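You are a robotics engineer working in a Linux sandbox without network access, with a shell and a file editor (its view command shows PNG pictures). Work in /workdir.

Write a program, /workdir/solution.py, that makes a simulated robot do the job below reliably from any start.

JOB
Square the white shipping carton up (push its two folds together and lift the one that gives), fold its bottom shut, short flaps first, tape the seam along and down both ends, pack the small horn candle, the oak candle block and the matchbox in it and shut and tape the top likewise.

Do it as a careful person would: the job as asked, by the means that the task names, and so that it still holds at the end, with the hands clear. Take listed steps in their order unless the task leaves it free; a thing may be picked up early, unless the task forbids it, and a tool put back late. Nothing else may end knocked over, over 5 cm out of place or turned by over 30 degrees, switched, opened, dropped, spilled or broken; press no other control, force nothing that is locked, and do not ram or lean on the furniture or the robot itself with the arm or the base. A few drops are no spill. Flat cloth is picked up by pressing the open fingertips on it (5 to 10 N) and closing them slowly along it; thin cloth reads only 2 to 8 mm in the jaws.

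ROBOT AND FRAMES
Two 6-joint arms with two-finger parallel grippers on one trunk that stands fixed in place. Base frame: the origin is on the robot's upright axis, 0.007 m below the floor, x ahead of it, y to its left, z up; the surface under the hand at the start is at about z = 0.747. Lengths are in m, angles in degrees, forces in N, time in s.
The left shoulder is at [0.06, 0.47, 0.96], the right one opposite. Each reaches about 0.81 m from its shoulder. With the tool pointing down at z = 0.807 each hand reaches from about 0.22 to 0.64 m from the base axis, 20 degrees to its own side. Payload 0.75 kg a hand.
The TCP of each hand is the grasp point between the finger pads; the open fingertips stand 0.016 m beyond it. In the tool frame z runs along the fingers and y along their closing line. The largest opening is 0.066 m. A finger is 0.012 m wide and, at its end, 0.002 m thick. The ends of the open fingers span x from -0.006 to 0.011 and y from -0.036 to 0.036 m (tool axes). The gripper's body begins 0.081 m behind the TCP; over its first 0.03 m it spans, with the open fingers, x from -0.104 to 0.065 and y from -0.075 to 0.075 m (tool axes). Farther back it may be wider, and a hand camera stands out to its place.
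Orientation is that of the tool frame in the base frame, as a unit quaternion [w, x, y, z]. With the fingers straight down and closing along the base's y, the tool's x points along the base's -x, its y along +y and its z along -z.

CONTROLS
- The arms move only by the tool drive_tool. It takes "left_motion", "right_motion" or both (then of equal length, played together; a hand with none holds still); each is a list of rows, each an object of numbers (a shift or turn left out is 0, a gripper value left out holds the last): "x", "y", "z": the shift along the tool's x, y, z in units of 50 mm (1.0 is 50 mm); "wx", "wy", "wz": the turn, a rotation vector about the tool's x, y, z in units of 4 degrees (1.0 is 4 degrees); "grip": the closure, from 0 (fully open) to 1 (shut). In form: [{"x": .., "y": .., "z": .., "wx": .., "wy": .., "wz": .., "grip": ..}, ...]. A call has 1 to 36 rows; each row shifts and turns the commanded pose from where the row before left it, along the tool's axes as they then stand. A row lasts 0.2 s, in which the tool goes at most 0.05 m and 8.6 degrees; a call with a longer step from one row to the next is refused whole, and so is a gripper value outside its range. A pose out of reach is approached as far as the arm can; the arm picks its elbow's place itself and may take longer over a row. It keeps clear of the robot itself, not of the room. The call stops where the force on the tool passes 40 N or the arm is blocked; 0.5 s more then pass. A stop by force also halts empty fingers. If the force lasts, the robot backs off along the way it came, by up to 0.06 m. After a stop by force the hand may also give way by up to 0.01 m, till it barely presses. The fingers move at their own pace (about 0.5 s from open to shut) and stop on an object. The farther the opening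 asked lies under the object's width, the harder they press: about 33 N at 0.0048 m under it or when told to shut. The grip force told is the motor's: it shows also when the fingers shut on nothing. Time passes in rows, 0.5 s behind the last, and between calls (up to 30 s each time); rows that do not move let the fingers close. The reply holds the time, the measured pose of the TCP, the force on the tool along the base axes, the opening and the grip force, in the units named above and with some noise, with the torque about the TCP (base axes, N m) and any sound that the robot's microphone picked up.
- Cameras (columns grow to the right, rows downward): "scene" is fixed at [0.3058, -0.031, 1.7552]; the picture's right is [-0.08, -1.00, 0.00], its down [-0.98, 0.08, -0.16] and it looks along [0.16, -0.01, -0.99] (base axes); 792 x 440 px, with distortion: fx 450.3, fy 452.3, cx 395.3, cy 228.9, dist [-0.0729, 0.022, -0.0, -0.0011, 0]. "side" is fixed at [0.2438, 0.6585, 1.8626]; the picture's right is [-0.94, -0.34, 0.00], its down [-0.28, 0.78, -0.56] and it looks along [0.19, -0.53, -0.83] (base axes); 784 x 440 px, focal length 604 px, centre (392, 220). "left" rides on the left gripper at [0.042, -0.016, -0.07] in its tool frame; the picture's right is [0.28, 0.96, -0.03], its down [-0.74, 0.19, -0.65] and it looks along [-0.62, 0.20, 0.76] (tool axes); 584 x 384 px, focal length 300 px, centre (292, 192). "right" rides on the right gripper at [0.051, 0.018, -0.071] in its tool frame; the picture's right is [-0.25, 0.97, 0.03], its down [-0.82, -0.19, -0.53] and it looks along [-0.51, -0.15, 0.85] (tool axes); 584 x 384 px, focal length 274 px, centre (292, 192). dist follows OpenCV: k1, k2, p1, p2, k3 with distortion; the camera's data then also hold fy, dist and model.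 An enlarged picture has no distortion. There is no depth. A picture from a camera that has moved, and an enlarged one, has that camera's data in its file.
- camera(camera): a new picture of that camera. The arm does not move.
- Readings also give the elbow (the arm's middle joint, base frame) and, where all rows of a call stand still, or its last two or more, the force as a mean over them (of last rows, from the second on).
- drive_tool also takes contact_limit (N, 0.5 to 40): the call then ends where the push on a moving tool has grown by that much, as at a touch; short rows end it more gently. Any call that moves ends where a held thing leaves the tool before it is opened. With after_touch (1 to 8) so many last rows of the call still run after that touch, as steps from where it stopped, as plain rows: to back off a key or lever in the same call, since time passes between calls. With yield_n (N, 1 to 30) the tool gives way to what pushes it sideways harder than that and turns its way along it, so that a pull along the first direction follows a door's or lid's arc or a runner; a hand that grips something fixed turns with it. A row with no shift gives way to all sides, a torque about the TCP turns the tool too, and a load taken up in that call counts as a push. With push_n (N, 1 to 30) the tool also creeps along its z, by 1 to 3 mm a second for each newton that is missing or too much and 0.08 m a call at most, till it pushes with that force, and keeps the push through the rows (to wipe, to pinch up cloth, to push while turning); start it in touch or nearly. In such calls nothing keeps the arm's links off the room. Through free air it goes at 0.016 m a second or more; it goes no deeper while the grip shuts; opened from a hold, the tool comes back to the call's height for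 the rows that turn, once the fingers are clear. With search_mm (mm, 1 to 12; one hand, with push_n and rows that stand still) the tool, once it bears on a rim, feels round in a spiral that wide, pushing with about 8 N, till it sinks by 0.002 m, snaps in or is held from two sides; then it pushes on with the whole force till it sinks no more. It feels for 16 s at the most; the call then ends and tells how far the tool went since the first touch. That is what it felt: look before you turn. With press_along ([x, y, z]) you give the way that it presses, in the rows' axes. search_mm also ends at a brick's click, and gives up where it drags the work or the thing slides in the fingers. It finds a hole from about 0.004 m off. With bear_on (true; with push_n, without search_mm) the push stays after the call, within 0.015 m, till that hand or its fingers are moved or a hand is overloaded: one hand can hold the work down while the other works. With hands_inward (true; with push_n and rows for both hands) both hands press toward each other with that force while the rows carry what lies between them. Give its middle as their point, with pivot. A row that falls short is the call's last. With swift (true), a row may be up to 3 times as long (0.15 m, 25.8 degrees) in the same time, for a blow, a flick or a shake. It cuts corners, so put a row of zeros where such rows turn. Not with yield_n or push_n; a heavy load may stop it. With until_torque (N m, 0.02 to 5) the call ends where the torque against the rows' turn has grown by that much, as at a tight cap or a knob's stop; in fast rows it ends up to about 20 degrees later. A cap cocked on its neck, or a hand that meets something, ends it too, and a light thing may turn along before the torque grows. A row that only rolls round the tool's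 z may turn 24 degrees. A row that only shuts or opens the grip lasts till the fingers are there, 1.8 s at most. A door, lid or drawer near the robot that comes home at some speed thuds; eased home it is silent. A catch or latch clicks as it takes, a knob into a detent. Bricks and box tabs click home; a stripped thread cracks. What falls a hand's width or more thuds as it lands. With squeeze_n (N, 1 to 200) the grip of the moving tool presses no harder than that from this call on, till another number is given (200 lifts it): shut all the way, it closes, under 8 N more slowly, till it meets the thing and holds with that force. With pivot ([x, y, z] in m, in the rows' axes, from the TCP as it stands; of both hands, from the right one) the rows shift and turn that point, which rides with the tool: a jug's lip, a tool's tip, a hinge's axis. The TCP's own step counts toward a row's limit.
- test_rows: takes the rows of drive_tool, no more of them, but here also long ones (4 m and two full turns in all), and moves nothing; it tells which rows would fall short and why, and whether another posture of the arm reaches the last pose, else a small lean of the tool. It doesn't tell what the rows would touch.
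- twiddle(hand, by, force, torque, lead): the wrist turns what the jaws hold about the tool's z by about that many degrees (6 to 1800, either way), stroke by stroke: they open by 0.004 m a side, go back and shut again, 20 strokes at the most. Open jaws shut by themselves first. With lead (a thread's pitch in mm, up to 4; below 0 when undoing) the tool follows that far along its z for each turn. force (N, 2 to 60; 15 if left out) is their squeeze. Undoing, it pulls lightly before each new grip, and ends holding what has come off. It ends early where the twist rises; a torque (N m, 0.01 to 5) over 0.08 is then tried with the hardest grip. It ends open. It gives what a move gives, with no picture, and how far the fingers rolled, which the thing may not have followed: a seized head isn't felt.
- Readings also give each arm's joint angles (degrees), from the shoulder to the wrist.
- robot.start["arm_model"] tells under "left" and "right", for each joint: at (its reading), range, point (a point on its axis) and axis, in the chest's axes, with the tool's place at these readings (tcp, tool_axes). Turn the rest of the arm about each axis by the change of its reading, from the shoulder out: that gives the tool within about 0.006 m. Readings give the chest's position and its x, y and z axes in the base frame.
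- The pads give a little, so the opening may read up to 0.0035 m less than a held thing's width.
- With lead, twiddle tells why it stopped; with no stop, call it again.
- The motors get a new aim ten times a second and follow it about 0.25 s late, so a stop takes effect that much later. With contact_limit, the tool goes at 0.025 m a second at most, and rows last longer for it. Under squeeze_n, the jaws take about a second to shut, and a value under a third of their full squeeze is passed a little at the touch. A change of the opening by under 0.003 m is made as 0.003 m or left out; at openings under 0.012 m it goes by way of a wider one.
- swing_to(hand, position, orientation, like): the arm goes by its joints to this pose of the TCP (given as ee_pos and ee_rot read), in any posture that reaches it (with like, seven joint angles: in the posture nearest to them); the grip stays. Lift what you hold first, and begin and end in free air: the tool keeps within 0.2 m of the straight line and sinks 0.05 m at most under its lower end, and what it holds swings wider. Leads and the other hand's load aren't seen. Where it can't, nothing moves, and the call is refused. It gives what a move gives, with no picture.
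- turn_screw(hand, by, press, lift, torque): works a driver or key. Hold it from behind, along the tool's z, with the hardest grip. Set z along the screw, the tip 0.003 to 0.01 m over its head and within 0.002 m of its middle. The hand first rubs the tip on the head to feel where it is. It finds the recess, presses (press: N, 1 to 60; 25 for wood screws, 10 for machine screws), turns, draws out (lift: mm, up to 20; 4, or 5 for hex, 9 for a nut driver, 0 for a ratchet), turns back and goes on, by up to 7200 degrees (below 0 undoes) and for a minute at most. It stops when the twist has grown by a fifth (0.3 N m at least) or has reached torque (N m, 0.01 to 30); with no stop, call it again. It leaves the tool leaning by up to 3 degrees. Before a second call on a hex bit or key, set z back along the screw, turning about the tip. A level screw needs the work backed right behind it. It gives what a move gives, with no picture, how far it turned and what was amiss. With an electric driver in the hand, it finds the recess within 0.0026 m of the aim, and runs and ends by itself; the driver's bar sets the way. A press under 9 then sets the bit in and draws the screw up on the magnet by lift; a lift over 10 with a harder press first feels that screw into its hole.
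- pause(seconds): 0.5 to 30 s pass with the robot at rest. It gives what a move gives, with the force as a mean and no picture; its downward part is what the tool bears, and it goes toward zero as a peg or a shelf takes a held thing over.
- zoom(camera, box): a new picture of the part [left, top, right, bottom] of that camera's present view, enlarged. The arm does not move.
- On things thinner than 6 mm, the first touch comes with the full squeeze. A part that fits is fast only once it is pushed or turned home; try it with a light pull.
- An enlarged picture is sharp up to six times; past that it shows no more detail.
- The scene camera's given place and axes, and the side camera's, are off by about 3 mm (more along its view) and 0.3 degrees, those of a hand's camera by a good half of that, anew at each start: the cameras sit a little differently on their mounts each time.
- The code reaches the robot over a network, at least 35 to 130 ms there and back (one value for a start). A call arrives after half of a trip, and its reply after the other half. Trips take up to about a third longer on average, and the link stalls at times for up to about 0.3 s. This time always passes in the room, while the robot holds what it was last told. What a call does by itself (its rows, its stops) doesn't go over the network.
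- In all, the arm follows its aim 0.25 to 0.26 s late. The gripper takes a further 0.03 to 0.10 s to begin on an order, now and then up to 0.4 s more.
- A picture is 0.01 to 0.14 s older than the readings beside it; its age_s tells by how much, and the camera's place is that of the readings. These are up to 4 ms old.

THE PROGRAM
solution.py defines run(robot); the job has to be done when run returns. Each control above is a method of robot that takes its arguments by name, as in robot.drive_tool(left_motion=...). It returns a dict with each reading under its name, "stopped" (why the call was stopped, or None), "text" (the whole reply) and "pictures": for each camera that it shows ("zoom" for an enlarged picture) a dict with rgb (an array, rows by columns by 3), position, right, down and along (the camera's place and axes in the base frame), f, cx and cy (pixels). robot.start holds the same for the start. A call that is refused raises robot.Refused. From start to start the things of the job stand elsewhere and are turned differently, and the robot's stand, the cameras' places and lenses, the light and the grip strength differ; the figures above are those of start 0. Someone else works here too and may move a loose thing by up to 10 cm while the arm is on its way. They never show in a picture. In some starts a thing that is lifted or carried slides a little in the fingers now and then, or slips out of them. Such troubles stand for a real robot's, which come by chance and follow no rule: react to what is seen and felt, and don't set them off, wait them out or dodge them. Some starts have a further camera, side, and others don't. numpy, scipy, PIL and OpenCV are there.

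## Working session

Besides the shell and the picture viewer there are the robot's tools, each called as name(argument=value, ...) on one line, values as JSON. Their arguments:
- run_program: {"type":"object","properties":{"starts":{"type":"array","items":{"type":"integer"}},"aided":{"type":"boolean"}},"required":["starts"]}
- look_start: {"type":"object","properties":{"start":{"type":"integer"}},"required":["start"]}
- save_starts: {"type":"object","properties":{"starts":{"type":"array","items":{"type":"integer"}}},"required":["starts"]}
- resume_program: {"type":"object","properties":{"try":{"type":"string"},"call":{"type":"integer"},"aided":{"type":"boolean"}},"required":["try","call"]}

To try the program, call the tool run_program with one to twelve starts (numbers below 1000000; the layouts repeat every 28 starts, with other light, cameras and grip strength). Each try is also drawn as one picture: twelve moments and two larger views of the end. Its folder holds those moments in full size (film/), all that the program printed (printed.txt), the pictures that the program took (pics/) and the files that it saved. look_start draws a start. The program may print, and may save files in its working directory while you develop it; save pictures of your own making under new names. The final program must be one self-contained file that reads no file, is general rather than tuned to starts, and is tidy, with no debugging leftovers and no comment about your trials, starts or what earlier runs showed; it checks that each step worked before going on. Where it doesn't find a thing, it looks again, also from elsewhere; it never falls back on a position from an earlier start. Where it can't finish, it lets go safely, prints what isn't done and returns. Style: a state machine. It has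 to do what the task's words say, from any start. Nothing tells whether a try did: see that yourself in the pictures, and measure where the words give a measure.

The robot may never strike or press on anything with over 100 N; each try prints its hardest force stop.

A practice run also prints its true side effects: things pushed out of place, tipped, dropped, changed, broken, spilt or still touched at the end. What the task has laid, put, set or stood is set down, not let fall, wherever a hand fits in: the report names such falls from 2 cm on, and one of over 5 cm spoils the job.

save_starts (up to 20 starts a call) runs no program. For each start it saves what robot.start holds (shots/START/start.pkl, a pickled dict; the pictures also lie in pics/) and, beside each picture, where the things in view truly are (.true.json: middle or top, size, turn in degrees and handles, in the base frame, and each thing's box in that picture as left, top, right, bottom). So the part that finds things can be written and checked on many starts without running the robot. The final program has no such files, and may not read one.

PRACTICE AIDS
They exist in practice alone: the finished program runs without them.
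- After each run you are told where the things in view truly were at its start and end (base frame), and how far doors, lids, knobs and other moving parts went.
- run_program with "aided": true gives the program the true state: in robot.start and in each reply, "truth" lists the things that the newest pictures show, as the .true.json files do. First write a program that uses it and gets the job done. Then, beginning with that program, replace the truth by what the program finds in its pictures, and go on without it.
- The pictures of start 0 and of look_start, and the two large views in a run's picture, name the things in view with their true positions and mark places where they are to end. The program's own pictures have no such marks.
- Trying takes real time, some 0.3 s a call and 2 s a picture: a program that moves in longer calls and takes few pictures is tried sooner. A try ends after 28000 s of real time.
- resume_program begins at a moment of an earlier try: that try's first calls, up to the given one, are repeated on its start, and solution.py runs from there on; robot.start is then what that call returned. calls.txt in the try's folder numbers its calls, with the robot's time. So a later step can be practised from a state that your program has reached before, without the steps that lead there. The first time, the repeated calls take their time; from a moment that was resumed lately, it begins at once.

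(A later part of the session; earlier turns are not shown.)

run_program(starts=[347,349,350,352,353,354,355])

```text
start 347: the program ran to its end; ended at 1230 s after 704 calls; force stops 0; side effects: none; picture: runs/097_start347/film.png
truly, at the start (base frame, m): white shipping carton middle [0.387, -0.065, 0.74], turned -86.0 degrees; small horn candle middle [0.344, 0.174, 0.752], turned 117.0 degrees; white shipping carton inside top [0.343, -0.068, 0.816], turned -86.0 degrees; oak candle block middle [0.553, -0.077, 0.755], turned -87.0 degrees; matchbox middle [0.551, 0.133, 0.749], turned -3.0 degrees; white shipping carton front bottom flap middle [0.299, -0.071, 0.74], turned to 0.0 degrees (shut 90.0, open 0.0); white shipping carton left bottom flap middle [0.3, -0.035, 0.746], turned to 0.0 degrees (shut 90.0, open 0.0); white shipping carton back bottom flap middle [0.308, -0.22, 0.749], turned to 0.0 degrees (shut 90.0, open 0.0); white shipping carton left wall middle [0.385, -0.03, 0.746], turned to 2.0 degrees (shut 90.0, open 0.0); white shipping carton back wall middle [0.397, -0.215, 0.749], turned to 178.0 degrees (shut 90.0, open 0.0); white shipping carton left top flap middle [0.47, -0.025, 0.746], turned to 0.0 degrees (shut 90.0, open 0.0); white shipping carton front top flap middle [0.476, -0.06, 0.74], turned to 0.0 degrees (shut 90.0, open 0.0); white shipping carton back top flap middle [0.485, -0.209, 0.749], turned to 0.0 degrees (shut 90.0, open 0.0); folded blue t-shirt middle [0.396, 0.364, 0.769], turned -88.0 degrees; folded blue t-shirt middle [0.406, 0.368, 0.748], turned -90.0 degrees; red tape gun middle [0.524, -0.424, 0.767], turned 7.0 degrees
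truly, at the end (base frame, m): white shipping carton middle [0.452, -0.028, 0.79], turned -41.0 degrees; small horn candle middle [0.372, -0.081, 0.758], turned 71.0 degrees; white shipping carton inside top [0.402, -0.086, 0.746], turned -41.0 degrees; oak candle block middle [0.419, -0.054, 0.761], turned -130.0 degrees; matchbox middle [0.479, -0.098, 0.756], turned -41.0 degrees; folded blue t-shirt middle [0.396, 0.364, 0.769], turned -88.0 degrees; folded blue t-shirt middle [0.406, 0.368, 0.748], turned -90.0 degrees; red tape gun middle [0.523, -0.419, 0.767], turned 16.0 degrees; white shipping carton right top flap middle [0.459, -0.137, 0.837], turned to 90.2 degrees (shut 90.0, open 0.0); white shipping carton back top flap middle [0.382, -0.119, 0.841], turned to 90.3 degrees (shut 90.0, open 0.0); white shipping carton back wall middle [0.357, -0.148, 0.79], turned to 92.6 degrees (shut 90.0, open 0.0); white shipping carton right wall middle [0.489, -0.161, 0.79], turned to 87.4 degrees (shut 90.0, open 0.0); blue t-shirt middle [0.673, 0.359, 0.77], its own corners (two of the hem, then the upper outer ends) [[0.752, 0.365, 0.739], [0.68, 0.355, 0.739], [0.623, 0.456, 0.739], [0.73, 0.283, 0.739]], the middle of its top edge [0.589, 0.38, 0.743], 20% lying open; white shipping carton front top flap middle [0.427, -0.057, 0.841], turned to 90.3 degrees (shut 90.0, open 0.0); white shipping carton back bottom flap middle [0.382, -0.119, 0.74], turned to 90.0 degrees (shut 90.0, open 0.0); white shipping carton left top flap middle [0.349, -0.039, 0.837], turned to 90.0 degrees (shut 90.0, open 0.0)
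truly, parts that move: white shipping carton front bottom flap turns from 90 (shut) to 0 (open) degrees: 0 at the start, 0 to 90.3 on the way, 90 at the end; white shipping carton left bottom flap turns from 90 (shut) to 0 (open) degrees: 0 at the start, 0 to 147.2 on the way, 89.7 at the end; white shipping carton back bottom flap turns from 90 (shut) to 0 (open) degrees: 0 at the start, -7.6 to 90.3 on the way, 90 at the end; white shipping carton left wall turns from 90 (shut) to 0 (open) degrees: 2 at the start, 2 to 135 on the way, 87.4 at the end; white shipping carton back wall turns from 90 (shut) to 0 (open) degrees: 178 at the start, 45 to 178 on the way, 92.6 at the end; white shipping carton left top flap turns from 90 (shut) to 0 (open) degrees: 0 at the start, -43.7 to 144.7 on the way, 90 at the end; white shipping carton front top flap turns from 90 (shut) to 0 (open) degrees: 0 at the start, -41.1 to 90.4 on the way, 90.3 at the end; white shipping carton back top flap turns from 90 (shut) to 0 (open) degrees: 0 at the start, -42.1 to 90.3 on the way, 90.3 at the end
The carton is packed, shut and taped.

start 349: the program ran to its end; ended at 1237 s after 706 calls; force stops 0; side effects: none; picture: runs/097_start349/film.png
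truly, at the start (base frame, m): white shipping carton middle [0.422, -0.112, 0.746], turned -73.0 degrees; small horn candle middle [0.382, 0.089, 0.759], turned 85.0 degrees; white shipping carton inside top [0.38, -0.125, 0.823], turned -73.0 degrees; oak candle block middle [0.607, 0.105, 0.762], turned 13.0 degrees; matchbox middle [0.62, -0.125, 0.755], turned 137.0 degrees; white shipping carton left wall middle [0.412, -0.078, 0.752], turned to 2.0 degrees (shut 90.0, open 0.0); white shipping carton left bottom flap middle [0.331, -0.102, 0.752], turned to 0.0 degrees (shut 90.0, open 0.0); white shipping carton left top flap middle [0.494, -0.054, 0.752], turned to 0.0 degrees (shut 90.0, open 0.0); folded blue t-shirt middle [0.442, 0.277, 0.775], turned -94.0 degrees; white shipping carton front bottom flap middle [0.337, -0.137, 0.746], turned to 0.0 degrees (shut 90.0, open 0.0); white shipping carton back bottom flap middle [0.38, -0.281, 0.755], turned to 0.0 degrees (shut 90.0, open 0.0); folded blue t-shirt middle [0.452, 0.28, 0.754], turned -97.0 degrees; white shipping carton front top flap middle [0.508, -0.087, 0.746], turned to 0.0 degrees (shut 90.0, open 0.0); white shipping carton back wall middle [0.465, -0.256, 0.755], turned to 178.0 degrees (shut 90.0, open 0.0); white shipping carton back top flap middle [0.55, -0.23, 0.755], turned to 0.0 degrees (shut 90.0, open 0.0)
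truly, at the end (base frame, m): white shipping carton middle [0.452, -0.022, 0.797], turned -40.0 degrees; small horn candle middle [0.37, -0.083, 0.771], turned 50.0 degrees; oak candle block middle [0.42, -0.049, 0.766], turned -39.0 degrees; matchbox middle [0.475, -0.092, 0.763], turned -39.0 degrees; folded blue t-shirt middle [0.442, 0.277, 0.775], turned -94.0 degrees; red tape gun middle [0.477, -0.535, 0.773], turned 56.0 degrees; folded blue t-shirt middle [0.452, 0.28, 0.754], turned -97.0 degrees; white shipping carton right top flap middle [0.46, -0.131, 0.843], turned to 90.4 degrees (shut 90.0, open 0.0); white shipping carton back top flap middle [0.382, -0.114, 0.847], turned to 90.3 degrees (shut 90.0, open 0.0); white shipping carton right wall middle [0.49, -0.155, 0.797], turned to 87.4 degrees (shut 90.0, open 0.0); white shipping carton back wall middle [0.358, -0.143, 0.797], turned to 92.6 degrees (shut 90.0, open 0.0); white shipping carton front top flap middle [0.427, -0.051, 0.847], turned to 90.3 degrees (shut 90.0, open 0.0); white shipping carton back bottom flap middle [0.382, -0.114, 0.746], turned to 90.0 degrees (shut 90.0, open 0.0); white shipping carton left top flap middle [0.35, -0.033, 0.843], turned to 90.4 degrees (shut 90.0, open 0.0); blue t-shirt middle [0.716, 0.241, 0.776], its own corners (two of the hem, then the upper outer ends) [[0.796, 0.239, 0.746], [0.723, 0.237, 0.746], [0.677, 0.344, 0.745], [0.764, 0.16, 0.745]], the middle of its top edge [0.635, 0.272, 0.749], 20% lying open
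truly, parts that move: white shipping carton left wall turns from 90 (shut) to 0 (open) degrees: 2 at the start, 2 to 135 on the way, 87.4 at the end; white shipping carton left bottom flap turns from 90 (shut) to 0 (open) degrees: 0 at the start, -0.6 to 148.8 on the way, 89.7 at the end; white shipping carton left top flap turns from 90 (shut) to 0 (open) degrees: 0 at the start, -42.4 to 148.8 on the way, 90.4 at the end; white shipping carton front bottom flap turns from 90 (shut) to 0 (open) degrees: 0 at the start, -0.8 to 90.3 on the way, 90 at the end; white shipping carton back bottom flap turns from 90 (shut) to 0 (open) degrees: 0 at the start, -7.1 to 90.3 on the way, 90 at the end; white shipping carton front top flap turns from 90 (shut) to 0 (open) degrees: 0 at the start, -39 to 90.3 on the way, 90.3 at the end; white shipping carton back wall turns from 90 (shut) to 0 (open) degrees: 178 at the start, 45 to 178 on the way, 92.6 at the end; white shipping carton back top flap turns from 90 (shut) to 0 (open) degrees: 0 at the start, -40.2 to 90.3 on the way, 90.3 at the end
The carton is packed, shut and taped.

start 350: the program ran to its end; ended at 1221 s after 644 calls; force stops 0; side effects: none; picture: runs/097_start350/film.png
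truly, at the start (base frame, m): white shipping carton middle [0.407, -0.069, 0.735], turned -106.0 degrees; small horn candle middle [0.333, 0.117, 0.747], turned 116.0 degrees; white shipping carton inside top [0.364, -0.057, 0.812], turned -106.0 degrees; oak candle block middle [0.453, 0.102, 0.751], turned -85.0 degrees; matchbox middle [0.573, 0.04, 0.745], turned -84.0 degrees; white shipping carton back bottom flap middle [0.279, -0.188, 0.744], turned to 0.0 degrees (shut 90.0, open 0.0); white shipping carton back wall middle [0.364, -0.213, 0.744], turned to 178.0 degrees (shut 90.0, open 0.0); white shipping carton right bottom flap middle [0.273, -0.223, 0.738], turned to -0.0 degrees (shut 90.0, open 0.0); white shipping carton front bottom flap middle [0.322, -0.044, 0.735], turned to 0.0 degrees (shut 90.0, open 0.0); white shipping carton back top flap middle [0.45, -0.238, 0.744], turned to 0.0 degrees (shut 90.0, open 0.0); white shipping carton left bottom flap middle [0.335, -0.012, 0.742], turned to 0.0 degrees (shut 90.0, open 0.0); white shipping carton left wall middle [0.417, -0.036, 0.742], turned to 2.0 degrees (shut 90.0, open 0.0); white shipping carton front top flap middle [0.492, -0.094, 0.735], turned to 0.0 degrees (shut 90.0, open 0.0); white shipping carton left top flap middle [0.498, -0.06, 0.742], turned to 0.0 degrees (shut 90.0, open 0.0); folded blue t-shirt middle [0.39, 0.306, 0.765], turned -89.0 degrees; folded blue t-shirt middle [0.4, 0.31, 0.743], turned -92.0 degrees
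truly, at the end (base frame, m): white shipping carton middle [0.454, -0.029, 0.786], turned -41.0 degrees; small horn candle middle [0.374, -0.091, 0.758], turned 53.0 degrees; white shipping carton inside top [0.404, -0.087, 0.741], turned -41.0 degrees; oak candle block middle [0.416, -0.052, 0.756], turned -129.0 degrees; matchbox middle [0.477, -0.098, 0.752], turned 139.0 degrees; red tape gun middle [0.441, -0.459, 0.762], turned 46.0 degrees; folded blue t-shirt middle [0.39, 0.306, 0.765], turned -89.0 degrees; white shipping carton right top flap middle [0.461, -0.138, 0.833], turned to 90.2 degrees (shut 90.0, open 0.0); white shipping carton back top flap middle [0.383, -0.12, 0.836], turned to 90.3 degrees (shut 90.0, open 0.0); white shipping carton right wall middle [0.491, -0.162, 0.786], turned to 87.5 degrees (shut 90.0, open 0.0); white shipping carton back wall middle [0.358, -0.149, 0.786], turned to 92.5 degrees (shut 90.0, open 0.0); blue t-shirt middle [0.667, 0.294, 0.765], its own corners (two of the hem, then the upper outer ends) [[0.746, 0.298, 0.735], [0.674, 0.29, 0.735], [0.618, 0.393, 0.735], [0.721, 0.217, 0.735]], the middle of its top edge [0.583, 0.317, 0.738], 20% lying open; white shipping carton front top flap middle [0.429, -0.058, 0.836], turned to 90.3 degrees (shut 90.0, open 0.0); white shipping carton back bottom flap middle [0.383, -0.12, 0.735], turned to 90.0 degrees (shut 90.0, open 0.0); white shipping carton left top flap middle [0.351, -0.04, 0.833], turned to 90.0 degrees (shut 90.0, open 0.0); white shipping carton front bottom flap middle [0.429, -0.058, 0.735], turned to 90.0 degrees (shut 90.0, open 0.0)
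truly, parts that move: white shipping carton back bottom flap turns from 90 (shut) to 0 (open) degrees: 0 at the start, -7.5 to 90.3 on the way, 90 at the end; white shipping carton back wall turns from 90 (shut) to 0 (open) degrees: 178 at the start, 45 to 178 on the way, 92.5 at the end; white shipping carton right bottom flap turns from 90 (shut) to 0 (open) degrees: -0 at the start, -0.8 to 148.5 on the way, 89.7 at the end; white shipping carton front bottom flap turns from 90 (shut) to 0 (open) degrees: 0 at the start, 0 to 90.3 on the way, 90 at the end; white shipping carton back top flap turns from 90 (shut) to 0 (open) degrees: 0 at the start, -40.8 to 90.3 on the way, 90.3 at the end; white shipping carton left bottom flap turns from 90 (shut) to 0 (open) degrees: 0 at the start, -0.2 to 149 on the way, 89.7 at the end; white shipping carton left wall turns from 90 (shut) to 0 (open) degrees: 2 at the start, 2 to 135 on the way, 87.5 at the end; white shipping carton front top flap turns from 90 (shut) to 0 (open) degrees: 0 at the start, -39.8 to 90.3 on the way, 90.3 at the end
The carton is packed, shut and taped.

start 352: the program ran to its end; ended at 1164 s after 633 calls; force stops 0; side effects: none; picture: runs/097_start352/film.png
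truly, at the start (base frame, m): white shipping carton middle [0.413, -0.042, 0.749], turned -86.0 degrees; small horn candle middle [0.347, 0.204, 0.761], turned 101.0 degrees; white shipping carton inside top [0.369, -0.044, 0.826], turned -86.0 degrees; oak candle block middle [0.468, 0.191, 0.767], turned 91.0 degrees; matchbox middle [0.601, 0.223, 0.758], turned -92.0 degrees; white shipping carton front bottom flap middle [0.325, -0.047, 0.749], turned to 0.0 degrees (shut 90.0, open 0.0); white shipping carton left bottom flap middle [0.326, -0.012, 0.756], turned to 0.0 degrees (shut 90.0, open 0.0); white shipping carton left wall middle [0.411, -0.007, 0.756], turned to 2.0 degrees (shut 90.0, open 0.0); white shipping carton back bottom flap middle [0.334, -0.197, 0.759], turned to 0.0 degrees (shut 90.0, open 0.0); white shipping carton back wall middle [0.423, -0.191, 0.759], turned to 178.0 degrees (shut 90.0, open 0.0); white shipping carton left top flap middle [0.496, -0.001, 0.756], turned to 0.0 degrees (shut 90.0, open 0.0); white shipping carton front top flap middle [0.502, -0.036, 0.749], turned to 0.0 degrees (shut 90.0, open 0.0); white shipping carton right wall middle [0.425, -0.226, 0.752], turned to 2.0 degrees (shut 90.0, open 0.0); white shipping carton back top flap middle [0.512, -0.185, 0.759], turned to 0.0 degrees (shut 90.0, open 0.0); folded blue t-shirt middle [0.407, 0.388, 0.779], turned -87.0 degrees; white shipping carton right top flap middle [0.51, -0.221, 0.752], turned to -0.0 degrees (shut 90.0, open 0.0)
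truly, at the end (base frame, m): white shipping carton middle [0.451, -0.024, 0.8], turned -40.0 degrees; small horn candle middle [0.371, -0.08, 0.766], turned 44.0 degrees; white shipping carton inside top [0.402, -0.083, 0.755], turned -40.0 degrees; oak candle block middle [0.413, -0.05, 0.773], turned 49.0 degrees; matchbox middle [0.47, -0.092, 0.765], turned -39.0 degrees; folded blue t-shirt middle [0.407, 0.388, 0.779], turned -87.0 degrees; red tape gun middle [0.469, -0.415, 0.777], turned 22.0 degrees; folded blue t-shirt middle [0.417, 0.392, 0.758], turned -90.0 degrees; white shipping carton right top flap middle [0.46, -0.133, 0.847], turned to 90.3 degrees (shut 90.0, open 0.0); white shipping carton back top flap middle [0.382, -0.116, 0.851], turned to 90.3 degrees (shut 90.0, open 0.0); white shipping carton back wall middle [0.357, -0.146, 0.8], turned to 92.6 degrees (shut 90.0, open 0.0); white shipping carton right wall middle [0.49, -0.157, 0.8], turned to 87.4 degrees (shut 90.0, open 0.0); blue t-shirt middle [0.684, 0.384, 0.779], its own corners (two of the hem, then the upper outer ends) [[0.763, 0.391, 0.749], [0.691, 0.381, 0.749], [0.632, 0.482, 0.749], [0.74, 0.309, 0.749]], the middle of its top edge [0.6, 0.405, 0.753], 20% lying open; white shipping carton front top flap middle [0.426, -0.053, 0.851], turned to 90.3 degrees (shut 90.0, open 0.0); white shipping carton back bottom flap middle [0.382, -0.116, 0.749], turned to 90.0 degrees (shut 90.0, open 0.0); white shipping carton left top flap middle [0.349, -0.036, 0.847], turned to 90.4 degrees (shut 90.0, open 0.0)
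truly, parts that move: white shipping carton front bottom flap turns from 90 (shut) to 0 (open) degrees: 0 at the start, -4.6 to 90.3 on the way, 90 at the end; white shipping carton left bottom flap turns from 90 (shut) to 0 (open) degrees: 0 at the start, -5.2 to 148.5 on the way, 89.7 at the end; white shipping carton left wall turns from 90 (shut) to 0 (open) degrees: 2 at the start, 2 to 135 on the way, 87.4 at the end; white shipping carton back bottom flap turns from 90 (shut) to 0 (open) degrees: 0 at the start, -7.2 to 90.3 on the way, 90 at the end; white shipping carton back wall turns from 90 (shut) to 0 (open) degrees: 178 at the start, 45 to 178 on the way, 92.6 at the end; white shipping carton left top flap turns from 90 (shut) to 0 (open) degrees: 0 at the start, -43.7 to 149.2 on the way, 90.4 at the end; white shipping carton front top flap turns from 90 (shut) to 0 (open) degrees: 0 at the start, -41.6 to 90.4 on the way, 90.3 at the end; white shipping carton right wall turns from 90 (shut) to 0 (open) degrees: 2 at the start, 2 to 135 on the way, 87.4 at the end
The carton is packed, shut and taped.

start 353: the program ran to its end; ended at 1208 s after 685 calls; force stops 0; side effects: none; picture: runs/097_start353/film.png
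truly, at the start (base frame, m): white shipping carton middle [0.393, -0.178, 0.741], turned 7.0 degrees; small horn candle middle [0.458, 0.003, 0.753], turned 132.0 degrees; white shipping carton inside top [0.398, -0.223, 0.818], turned 7.0 degrees; oak candle block middle [0.392, 0.144, 0.757], turned -20.0 degrees; matchbox middle [0.588, 0.098, 0.751], turned 36.0 degrees; white shipping carton left top flap middle [0.348, -0.098, 0.748], turned to 0.0 degrees (shut 90.0, open 0.0); white shipping carton front top flap middle [0.382, -0.09, 0.741], turned to -0.0 degrees (shut 90.0, open 0.0); white shipping carton back top flap middle [0.531, -0.072, 0.75], turned to 0.0 degrees (shut 90.0, open 0.0); folded blue t-shirt middle [0.452, 0.291, 0.771], turned -92.0 degrees; white shipping carton left wall middle [0.358, -0.183, 0.748], turned to 2.0 degrees (shut 90.0, open 0.0); white shipping carton left bottom flap middle [0.368, -0.267, 0.748], turned to 0.0 degrees (shut 90.0, open 0.0); white shipping carton right top flap middle [0.566, -0.071, 0.744], turned to -0.0 degrees (shut 90.0, open 0.0); folded blue t-shirt middle [0.462, 0.295, 0.749], turned -95.0 degrees; white shipping carton front bottom flap middle [0.404, -0.266, 0.741], turned to -0.0 degrees (shut 90.0, open 0.0); white shipping carton back wall middle [0.542, -0.16, 0.75], turned to 178.0 degrees (shut 90.0, open 0.0); red tape gun middle [0.465, -0.411, 0.768], turned -7.0 degrees
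truly, at the end (base frame, m): white shipping carton middle [0.442, -0.026, 0.792], turned -36.0 degrees; small horn candle middle [0.363, -0.09, 0.758], turned 56.0 degrees; white shipping carton inside top [0.397, -0.088, 0.747], turned -36.0 degrees; oak candle block middle [0.409, -0.054, 0.762], turned -125.0 degrees; matchbox middle [0.467, -0.092, 0.758], turned -35.0 degrees; red tape gun middle [0.469, -0.413, 0.768], turned -6.0 degrees; folded blue t-shirt middle [0.452, 0.291, 0.771], turned -92.0 degrees; folded blue t-shirt middle [0.462, 0.295, 0.749], turned -95.0 degrees; white shipping carton right top flap middle [0.457, -0.134, 0.838], turned to 90.4 degrees (shut 90.0, open 0.0); white shipping carton back top flap middle [0.378, -0.122, 0.842], turned to 90.3 degrees (shut 90.0, open 0.0); white shipping carton back wall middle [0.355, -0.153, 0.792], turned to 91.9 degrees (shut 90.0, open 0.0); white shipping carton right wall middle [0.489, -0.156, 0.792], turned to 88.1 degrees (shut 90.0, open 0.0); white shipping carton front top flap middle [0.419, -0.057, 0.842], turned to 90.3 degrees (shut 90.0, open 0.0); white shipping carton back bottom flap middle [0.378, -0.122, 0.741], turned to 90.0 degrees (shut 90.0, open 0.0); white shipping carton left top flap middle [0.34, -0.045, 0.839], turned to 90.0 degrees (shut 90.0, open 0.0); blue t-shirt middle [0.728, 0.264, 0.771], its own corners (two of the hem, then the upper outer ends) [[0.807, 0.263, 0.741], [0.734, 0.259, 0.741], [0.685, 0.365, 0.74], [0.777, 0.183, 0.74]], the middle of its top edge [0.646, 0.292, 0.744], 20% lying open
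truly, parts that move: white shipping carton left top flap turns from 90 (shut) to 0 (open) degrees: 0 at the start, -43.5 to 142 on the way, 90 at the end; white shipping carton front top flap turns from 90 (shut) to 0 (open) degrees: -0 at the start, -41.4 to 90.3 on the way, 90.3 at the end; white shipping carton back top flap turns from 90 (shut) to 0 (open) degrees: 0 at the start, -42.3 to 90.3 on the way, 90.3 at the end; white shipping carton left wall turns from 90 (shut) to 0 (open) degrees: 2 at the start, 2 to 135 on the way, 88.1 at the end; white shipping carton left bottom flap turns from 90 (shut) to 0 (open) degrees: 0 at the start, -1.6 to 148 on the way, 89.7 at the end; white shipping carton right top flap turns from 90 (shut) to 0 (open) degrees: -0 at the start, -43.2 to 148.8 on the way, 90.4 at the end; white shipping carton front bottom flap turns from 90 (shut) to 0 (open) degrees: -0 at the start, -1.2 to 90.3 on the way, 90 at the end; white shipping carton back wall turns from 90 (shut) to 0 (open) degrees: 178 at the start, 45 to 178 on the way, 91.9 at the end
The carton is packed, shut and taped.

start 354: the program ran to its end; ended at 1199 s after 685 calls; force stops 0; side effects: none; picture: runs/097_start354/film.png
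truly, at the start (base frame, m): white shipping carton middle [0.438, -0.034, 0.736], turned -93.0 degrees; small horn candle middle [0.381, 0.151, 0.747], turned 123.0 degrees; white shipping carton inside top [0.393, -0.031, 0.813], turned -93.0 degrees; oak candle block middle [0.538, 0.172, 0.752], turned 32.0 degrees; matchbox middle [0.648, 0.156, 0.745], turned 55.0 degrees; white shipping carton back bottom flap middle [0.341, -0.178, 0.745], turned to 0.0 degrees (shut 90.0, open 0.0); white shipping carton front bottom flap middle [0.349, -0.029, 0.736], turned to 0.0 degrees (shut 90.0, open 0.0); white shipping carton left bottom flap middle [0.355, 0.006, 0.743], turned to 0.0 degrees (shut 90.0, open 0.0); white shipping carton back wall middle [0.43, -0.183, 0.745], turned to 178.0 degrees (shut 90.0, open 0.0); white shipping carton left wall middle [0.44, 0.002, 0.743], turned to 2.0 degrees (shut 90.0, open 0.0); white shipping carton back top flap middle [0.518, -0.188, 0.745], turned to 0.0 degrees (shut 90.0, open 0.0); white shipping carton front top flap middle [0.526, -0.038, 0.736], turned to 0.0 degrees (shut 90.0, open 0.0); white shipping carton left top flap middle [0.524, -0.003, 0.743], turned to 0.0 degrees (shut 90.0, open 0.0); folded blue t-shirt middle [0.434, 0.355, 0.766], turned -86.0 degrees; red tape gun middle [0.467, -0.401, 0.763], turned 52.0 degrees; folded blue t-shirt middle [0.444, 0.36, 0.744], turned -89.0 degrees
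truly, at the end (base frame, m): white shipping carton middle [0.448, -0.026, 0.787], turned -40.0 degrees; small horn candle middle [0.366, -0.083, 0.753], turned 46.0 degrees; white shipping carton inside top [0.398, -0.085, 0.742], turned -40.0 degrees; oak candle block middle [0.41, -0.05, 0.757], turned -39.0 degrees; matchbox middle [0.471, -0.094, 0.752], turned -40.0 degrees; folded blue t-shirt middle [0.434, 0.355, 0.766], turned -86.0 degrees; red tape gun middle [0.471, -0.401, 0.763], turned 49.0 degrees; folded blue t-shirt middle [0.444, 0.36, 0.744], turned -89.0 degrees; white shipping carton right top flap middle [0.456, -0.136, 0.833], turned to 90.4 degrees (shut 90.0, open 0.0); white shipping carton back top flap middle [0.378, -0.118, 0.837], turned to 90.3 degrees (shut 90.0, open 0.0); white shipping carton back wall middle [0.354, -0.147, 0.787], turned to 92.6 degrees (shut 90.0, open 0.0); white shipping carton right wall middle [0.486, -0.159, 0.787], turned to 87.4 degrees (shut 90.0, open 0.0); white shipping carton front top flap middle [0.423, -0.055, 0.837], turned to 90.3 degrees (shut 90.0, open 0.0); white shipping carton back bottom flap middle [0.378, -0.118, 0.736], turned to 90.0 degrees (shut 90.0, open 0.0); blue t-shirt middle [0.71, 0.361, 0.762], its own corners (two of the hem, then the upper outer ends) [[0.79, 0.365, 0.736], [0.718, 0.355, 0.736], [0.658, 0.453, 0.735], [0.769, 0.283, 0.735]], the middle of its top edge [0.626, 0.377, 0.739], 20% lying open; white shipping carton left top flap middle [0.345, -0.038, 0.833], turned to 90.4 degrees (shut 90.0, open 0.0)
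truly, parts that move: white shipping carton back bottom flap turns from 90 (shut) to 0 (open) degrees: 0 at the start, -7.5 to 90.3 on the way, 90 at the end; white shipping carton front bottom flap turns from 90 (shut) to 0 (open) degrees: 0 at the start, -1 to 90.3 on the way, 90 at the end; white shipping carton left bottom flap turns from 90 (shut) to 0 (open) degrees: 0 at the start, -1 to 148.8 on the way, 89.7 at the end; white shipping carton back wall turns from 90 (shut) to 0 (open) degrees: 178 at the start, 45 to 178 on the way, 92.6 at the end; white shipping carton left wall turns from 90 (shut) to 0 (open) degrees: 2 at the start, 2 to 135 on the way, 87.4 at the end; white shipping carton back top flap turns from 90 (shut) to 0 (open) degrees: 0 at the start, -39.1 to 90.3 on the way, 90.3 at the end; white shipping carton front top flap turns from 90 (shut) to 0 (open) degrees: 0 at the start, -39.5 to 90.3 on the way, 90.3 at the end; white shipping carton left top flap turns from 90 (shut) to 0 (open) degrees: 0 at the start, -42.8 to 147.1 on the way, 90.4 at the end
The carton is packed, shut and taped.

start 355: the program ran to its end; ended at 1200 s after 691 calls; force stops 0; side effects: none; picture: runs/097_start355/film.png
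truly, at the start (base frame, m): white shipping carton middle [0.473, -0.065, 0.738], turned -78.0 degrees; small horn candle middle [0.449, 0.12, 0.751], turned 92.0 degrees; white shipping carton inside top [0.43, -0.075, 0.815], turned -78.0 degrees; oak candle block middle [0.573, 0.132, 0.754], turned -87.0 degrees; matchbox middle [0.661, 0.121, 0.748], turned 54.0 degrees; white shipping carton back bottom flap middle [0.418, -0.231, 0.747], turned to 0.0 degrees (shut 90.0, open 0.0); white shipping carton front bottom flap middle [0.386, -0.084, 0.738], turned to 0.0 degrees (shut 90.0, open 0.0); white shipping carton left bottom flap middle [0.383, -0.049, 0.745], turned to 0.0 degrees (shut 90.0, open 0.0); white shipping carton back wall middle [0.505, -0.212, 0.747], turned to 178.0 degrees (shut 90.0, open 0.0); white shipping carton left wall middle [0.466, -0.031, 0.745], turned to 2.0 degrees (shut 90.0, open 0.0); white shipping carton back top flap middle [0.592, -0.193, 0.747], turned to 0.0 degrees (shut 90.0, open 0.0); white shipping carton front top flap middle [0.56, -0.046, 0.738], turned to 0.0 degrees (shut 90.0, open 0.0); white shipping carton left top flap middle [0.549, -0.013, 0.745], turned to 0.0 degrees (shut 90.0, open 0.0); folded blue t-shirt middle [0.509, 0.308, 0.768], turned -95.0 degrees; folded blue t-shirt middle [0.519, 0.311, 0.746], turned -97.0 degrees; red tape gun middle [0.512, -0.495, 0.765], turned 11.0 degrees
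truly, at the end (base frame, m): white shipping carton middle [0.455, -0.024, 0.789], turned -40.0 degrees; small horn candle middle [0.374, -0.08, 0.756], turned 50.0 degrees; white shipping carton inside top [0.406, -0.083, 0.744], turned -40.0 degrees; oak candle block middle [0.418, -0.047, 0.759], turned -129.0 degrees; matchbox middle [0.478, -0.093, 0.755], turned -40.0 degrees; folded blue t-shirt middle [0.509, 0.308, 0.768], turned -95.0 degrees; red tape gun middle [0.516, -0.499, 0.765], turned 5.0 degrees; folded blue t-shirt middle [0.519, 0.311, 0.746], turned -97.0 degrees; white shipping carton right top flap middle [0.464, -0.134, 0.835], turned to 90.3 degrees (shut 90.0, open 0.0); white shipping carton back top flap middle [0.386, -0.117, 0.839], turned to 90.3 degrees (shut 90.0, open 0.0); white shipping carton back wall middle [0.361, -0.146, 0.789], turned to 92.6 degrees (shut 90.0, open 0.0); white shipping carton right wall middle [0.494, -0.157, 0.789], turned to 87.4 degrees (shut 90.0, open 0.0); white shipping carton front top flap middle [0.431, -0.054, 0.839], turned to 90.3 degrees (shut 90.0, open 0.0); white shipping carton back bottom flap middle [0.386, -0.117, 0.738], turned to 90.0 degrees (shut 90.0, open 0.0); white shipping carton left top flap middle [0.353, -0.036, 0.836], turned to 90.2 degrees (shut 90.0, open 0.0); white shipping carton front bottom flap middle [0.431, -0.054, 0.738], turned to 90.0 degrees (shut 90.0, open 0.0)
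truly, parts that move: white shipping carton back bottom flap turns from 90 (shut) to 0 (open) degrees: 0 at the start, -6.5 to 90.3 on the way, 90 at the end; white shipping carton front bottom flap turns from 90 (shut) to 0 (open) degrees: 0 at the start, 0 to 90.3 on the way, 90 at the end; white shipping carton left bottom flap turns from 90 (shut) to 0 (open) degrees: 0 at the start, -0.7 to 148.5 on the way, 89.7 at the end; white shipping carton back wall turns from 90 (shut) to 0 (open) degrees: 178 at the start, 45 to 178 on the way, 92.6 at the end; white shipping carton left wall turns from 90 (shut) to 0 (open) degrees: 2 at the start, 2 to 135 on the way, 87.4 at the end; white shipping carton back top flap turns from 90 (shut) to 0 (open) degrees: 0 at the start, -40.2 to 90.3 on the way, 90.3 at the end; white shipping carton front top flap turns from 90 (shut) to 0 (open) degrees: 0 at the start, -39.2 to 90.3 on the way, 90.3 at the end; white shipping carton left top flap turns from 90 (shut) to 0 (open) degrees: 0 at the start, -42.4 to 148.9 on the way, 90.2 at the end
The carton is packed, shut and taped.
```

```bash
cd /workdir && mkdir -p exp/bak097 && cp src/*.py solution.py exp/bak097/ && python3 tools/tapes2.py 097 && cat tools/tapes2.py | head -40
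```

```text
"""tapes2.py RUN..: the pictures taken after each taping in a clean run"""
import sys,glob,json,os,cv2,numpy as np
rows=[]; S=170
for r in sorted(sum((glob.glob(f'/workdir/runs/{a}*') for a in sys.argv[1:]),[])):
    P=sorted((int(os.path.basename(f).split('_')[0]),f) for f in glob.glob(r+'/pics/*.png')); row=[]
    for i in range(1,len(P)):
        if P[i][0]-P[i-1][0]>=31:
            G=[f for n,f in P[i:] if n<P[i][0]+16 and 'zoom' not in f]
            G=[G[0]]+([G[1]] if len(G)<3 else [])+G[2:4]; G=G[:2]+[[f for n,f in P[i:] if 'zoom' in f][0]]
            for f in G:
                j=json.load(open(f[:-4]+'.json')); im=cv2.imread(f); d=np.array([.405,-.085,.83 if P[i][0]>.72*P[-1][0] else .9])-j['position']; z=d@j['along']
                c=(j['cx']+j['f']*(d@j['right'])/z,j['cy']+j['f']*(d@j['down'])/z); h=int(min(440,j['f']*.31/max(z,.05)))
                c=(float(np.clip(c[0],0,im.shape[1]-1)),float(np.clip(c[1],0,im.shape[0]-1)))
                t=cv2.resize(cv2.getRectSubPix(im,(h,h),c),(S,S),interpolation=cv2.INTER_AREA); cv2.putText(t,r.split('start')[1]+' '+os.path.basename(f)[:5],(2,11),0,.38,(255,60,0)); row.append(t)
    rows.append(row)
n=max(map(len,rows)); cv2.imwrite('/workdir/v/a.jpg',np.vstack([np.hstack(r+[np.zeros((S,S,3),np.uint8)]*(n-len(r))) for r in rows]),[1,90])
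```

View /workdir/v/a.jpg

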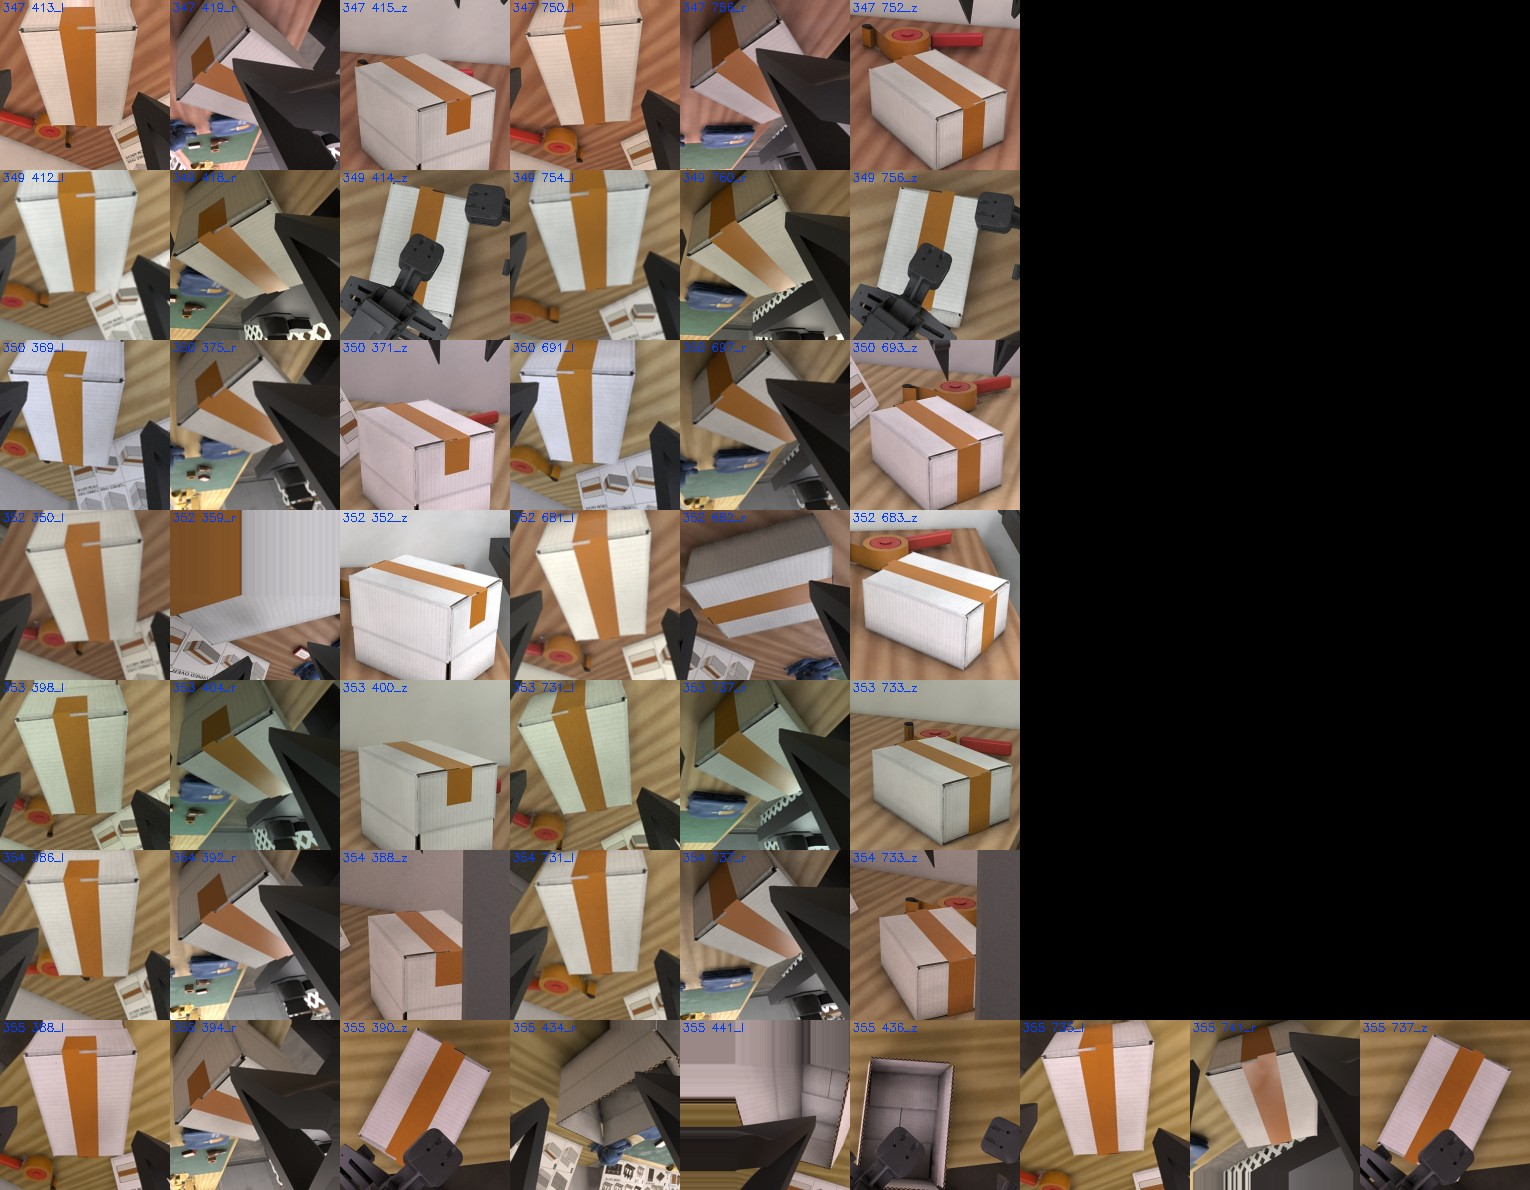

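```bash
cd /workdir && ls runs/097_start352/pics | sed -n 1,200p | tr '\n' ' '; cat tools/sheet.py; python3 tools/sheet.py runs/097_start352 350 351 352 353 681 682 683 684
```

```text
000_left.json 000_left.png 000_right.json 000_right.png 000_scene.json 000_scene.png 000_side.json 000_side.png 006_left.json 006_left.png 010_left.json 010_left.png 013_right.json 013_right.png 017_right.json 017_right.png 021_right.json 021_right.png 025_right.json 025_right.png 029_right.json 029_right.png 033_right.json 033_right.png 037_right.json 037_right.png 040_right.json 040_right.png 041_scene.json 041_scene.png 042_side.json 042_side.png 045_left.json 045_left.png 050_left.json 050_left.png 054_left.json 054_left.png 057_left.json 057_left.png 061_left.json 061_left.png 064_left.json 064_left.png 068_left.json 068_left.png 071_left.json 071_left.png 075_left.json 075_left.png 076_zoom.json 076_zoom.png 077_zoom.json 077_zoom.png 082_left.json 082_left.png 083_zoom.json 083_zoom.png 085_zoom.json 085_zoom.png 100_left.json 100_left.png 101_right.json 101_right.png 102_zoom.json 102_zoom.png 103_zoom.json 103_zoom.png 111_left.json 111_left.png 112_right.json 112_right.png 113_zoom.json 113_zoom.png 114_zoom.json 114_zoom.png 119_left.json 119_left.png 120_right.json 120_right.png 121_zoom.json 121_zoom.png 122_zoom.json 122_zoom.png 140_left.json 140_left.png 141_right.json 141_right.png 142_zoom.json 142_zoom.png 143_zoom.json 143_zoom.png 147_right.json 147_right.png 148_zoom.json 148_zoom.png 149_zoom.json 149_zoom.png 160_left.json 160_left.png 161_zoom.json 161_zoom.png 162_zoom.json 162_zoom.png 169_right.json 169_right.png 170_left.json 170_left.png 171_zoom.json 171_zoom.png 172_zoom.json 172_zoom.png 177_left.json 177_left.png 178_right.json 178_right.png 179_zoom.json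 179_zoom.png 180_zoom.json 180_zoom.png 195_left.json 195_left.png 196_right.json 196_right.png 197_zoom.json 197_zoom.png 198_zoom.json 198_zoom.png 202_right.json 202_right.png 203_zoom.json 203_zoom.png 204_zoom.json 204_zoom.png 216_right.json 216_right.png 217_left.json 217_left.png 218_zoom.json 218_zoom.png 219_zoom.json 219_zoom.png 223_left.json 223_left.png 224_right.json 224_right.png 225_zoom.json 225_zoom.png 226_zoom.json 226_zoom.png 238_left.json 238_left.png 239_right.json 239_right.png 240_zoom.json 240_zoom.png 241_zoom.json 241_zoom.png 246_right.json 246_right.png 247_zoom.json 247_zoom.png 248_zoom.json 248_zoom.png 258_right.json 258_right.png 259_left.json 259_left.png 261_zoom.json 261_zoom.png 262_zoom.json 262_zoom.png 266_left.json 266_left.png 267_right.json 267_right.png 268_zoom.json 268_zoom.png 269_zoom.json 269_zoom.png 280_left.json 280_left.png 281_right.json 281_right.png 282_zoom.json 282_zoom.png 283_zoom.json 283_zoom.png 286_right.json 286_right.png 287_zoom.json 287_zoom.png 288_zoom.json 288_zoom.png 291_right.json 291_right.png 292_zoom.json 292_zoom.png 293_zoom.json 293_zoom.png """sheet.py RUNDIR name...: contact sheet -> v/a.jpg"""
import sys,glob
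from PIL import Image,ImageDraw
run=sys.argv[1]; fs=[glob.glob(f'/workdir/runs/{run}/pics/{a}_*.png')[0] for a in sys.argv[2:]]; w,h=440,270
W=Image.new('RGB',(min(4,len(fs))*w,h*((len(fs)+3)//4)))
for k,f in enumerate(fs):
    im=Image.open(f).convert('RGB').resize((w,h)); ImageDraw.Draw(im).text((4,4),f.split('/')[-1],fill='yellow'); W.paste(im,(k%4*w,k//4*h))
W.save('/workdir/v/a.jpg',quality=88)Traceback (most recent call last):
  File "/workdir/tools/sheet.py", line 4, in <module>
    run=sys.argv[1]; fs=[glob.glob(f'/workdir/runs/{run}/pics/{a}_*.png')[0] for a in sys.argv[2:]]; w,h=440,270
                         ~~~~~~~~~~~~~~~~~~~~~~~~~~~~~~~~~~~~~~~~~~~~~~~~^^^
IndexError: list index out of range
```

View /workdir/v/a.jpg

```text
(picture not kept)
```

```bash
cd /workdir && python3 tools/sheet.py 097_start352 350 351 352 353 681 682 683 684
```

```text
(no output)
```

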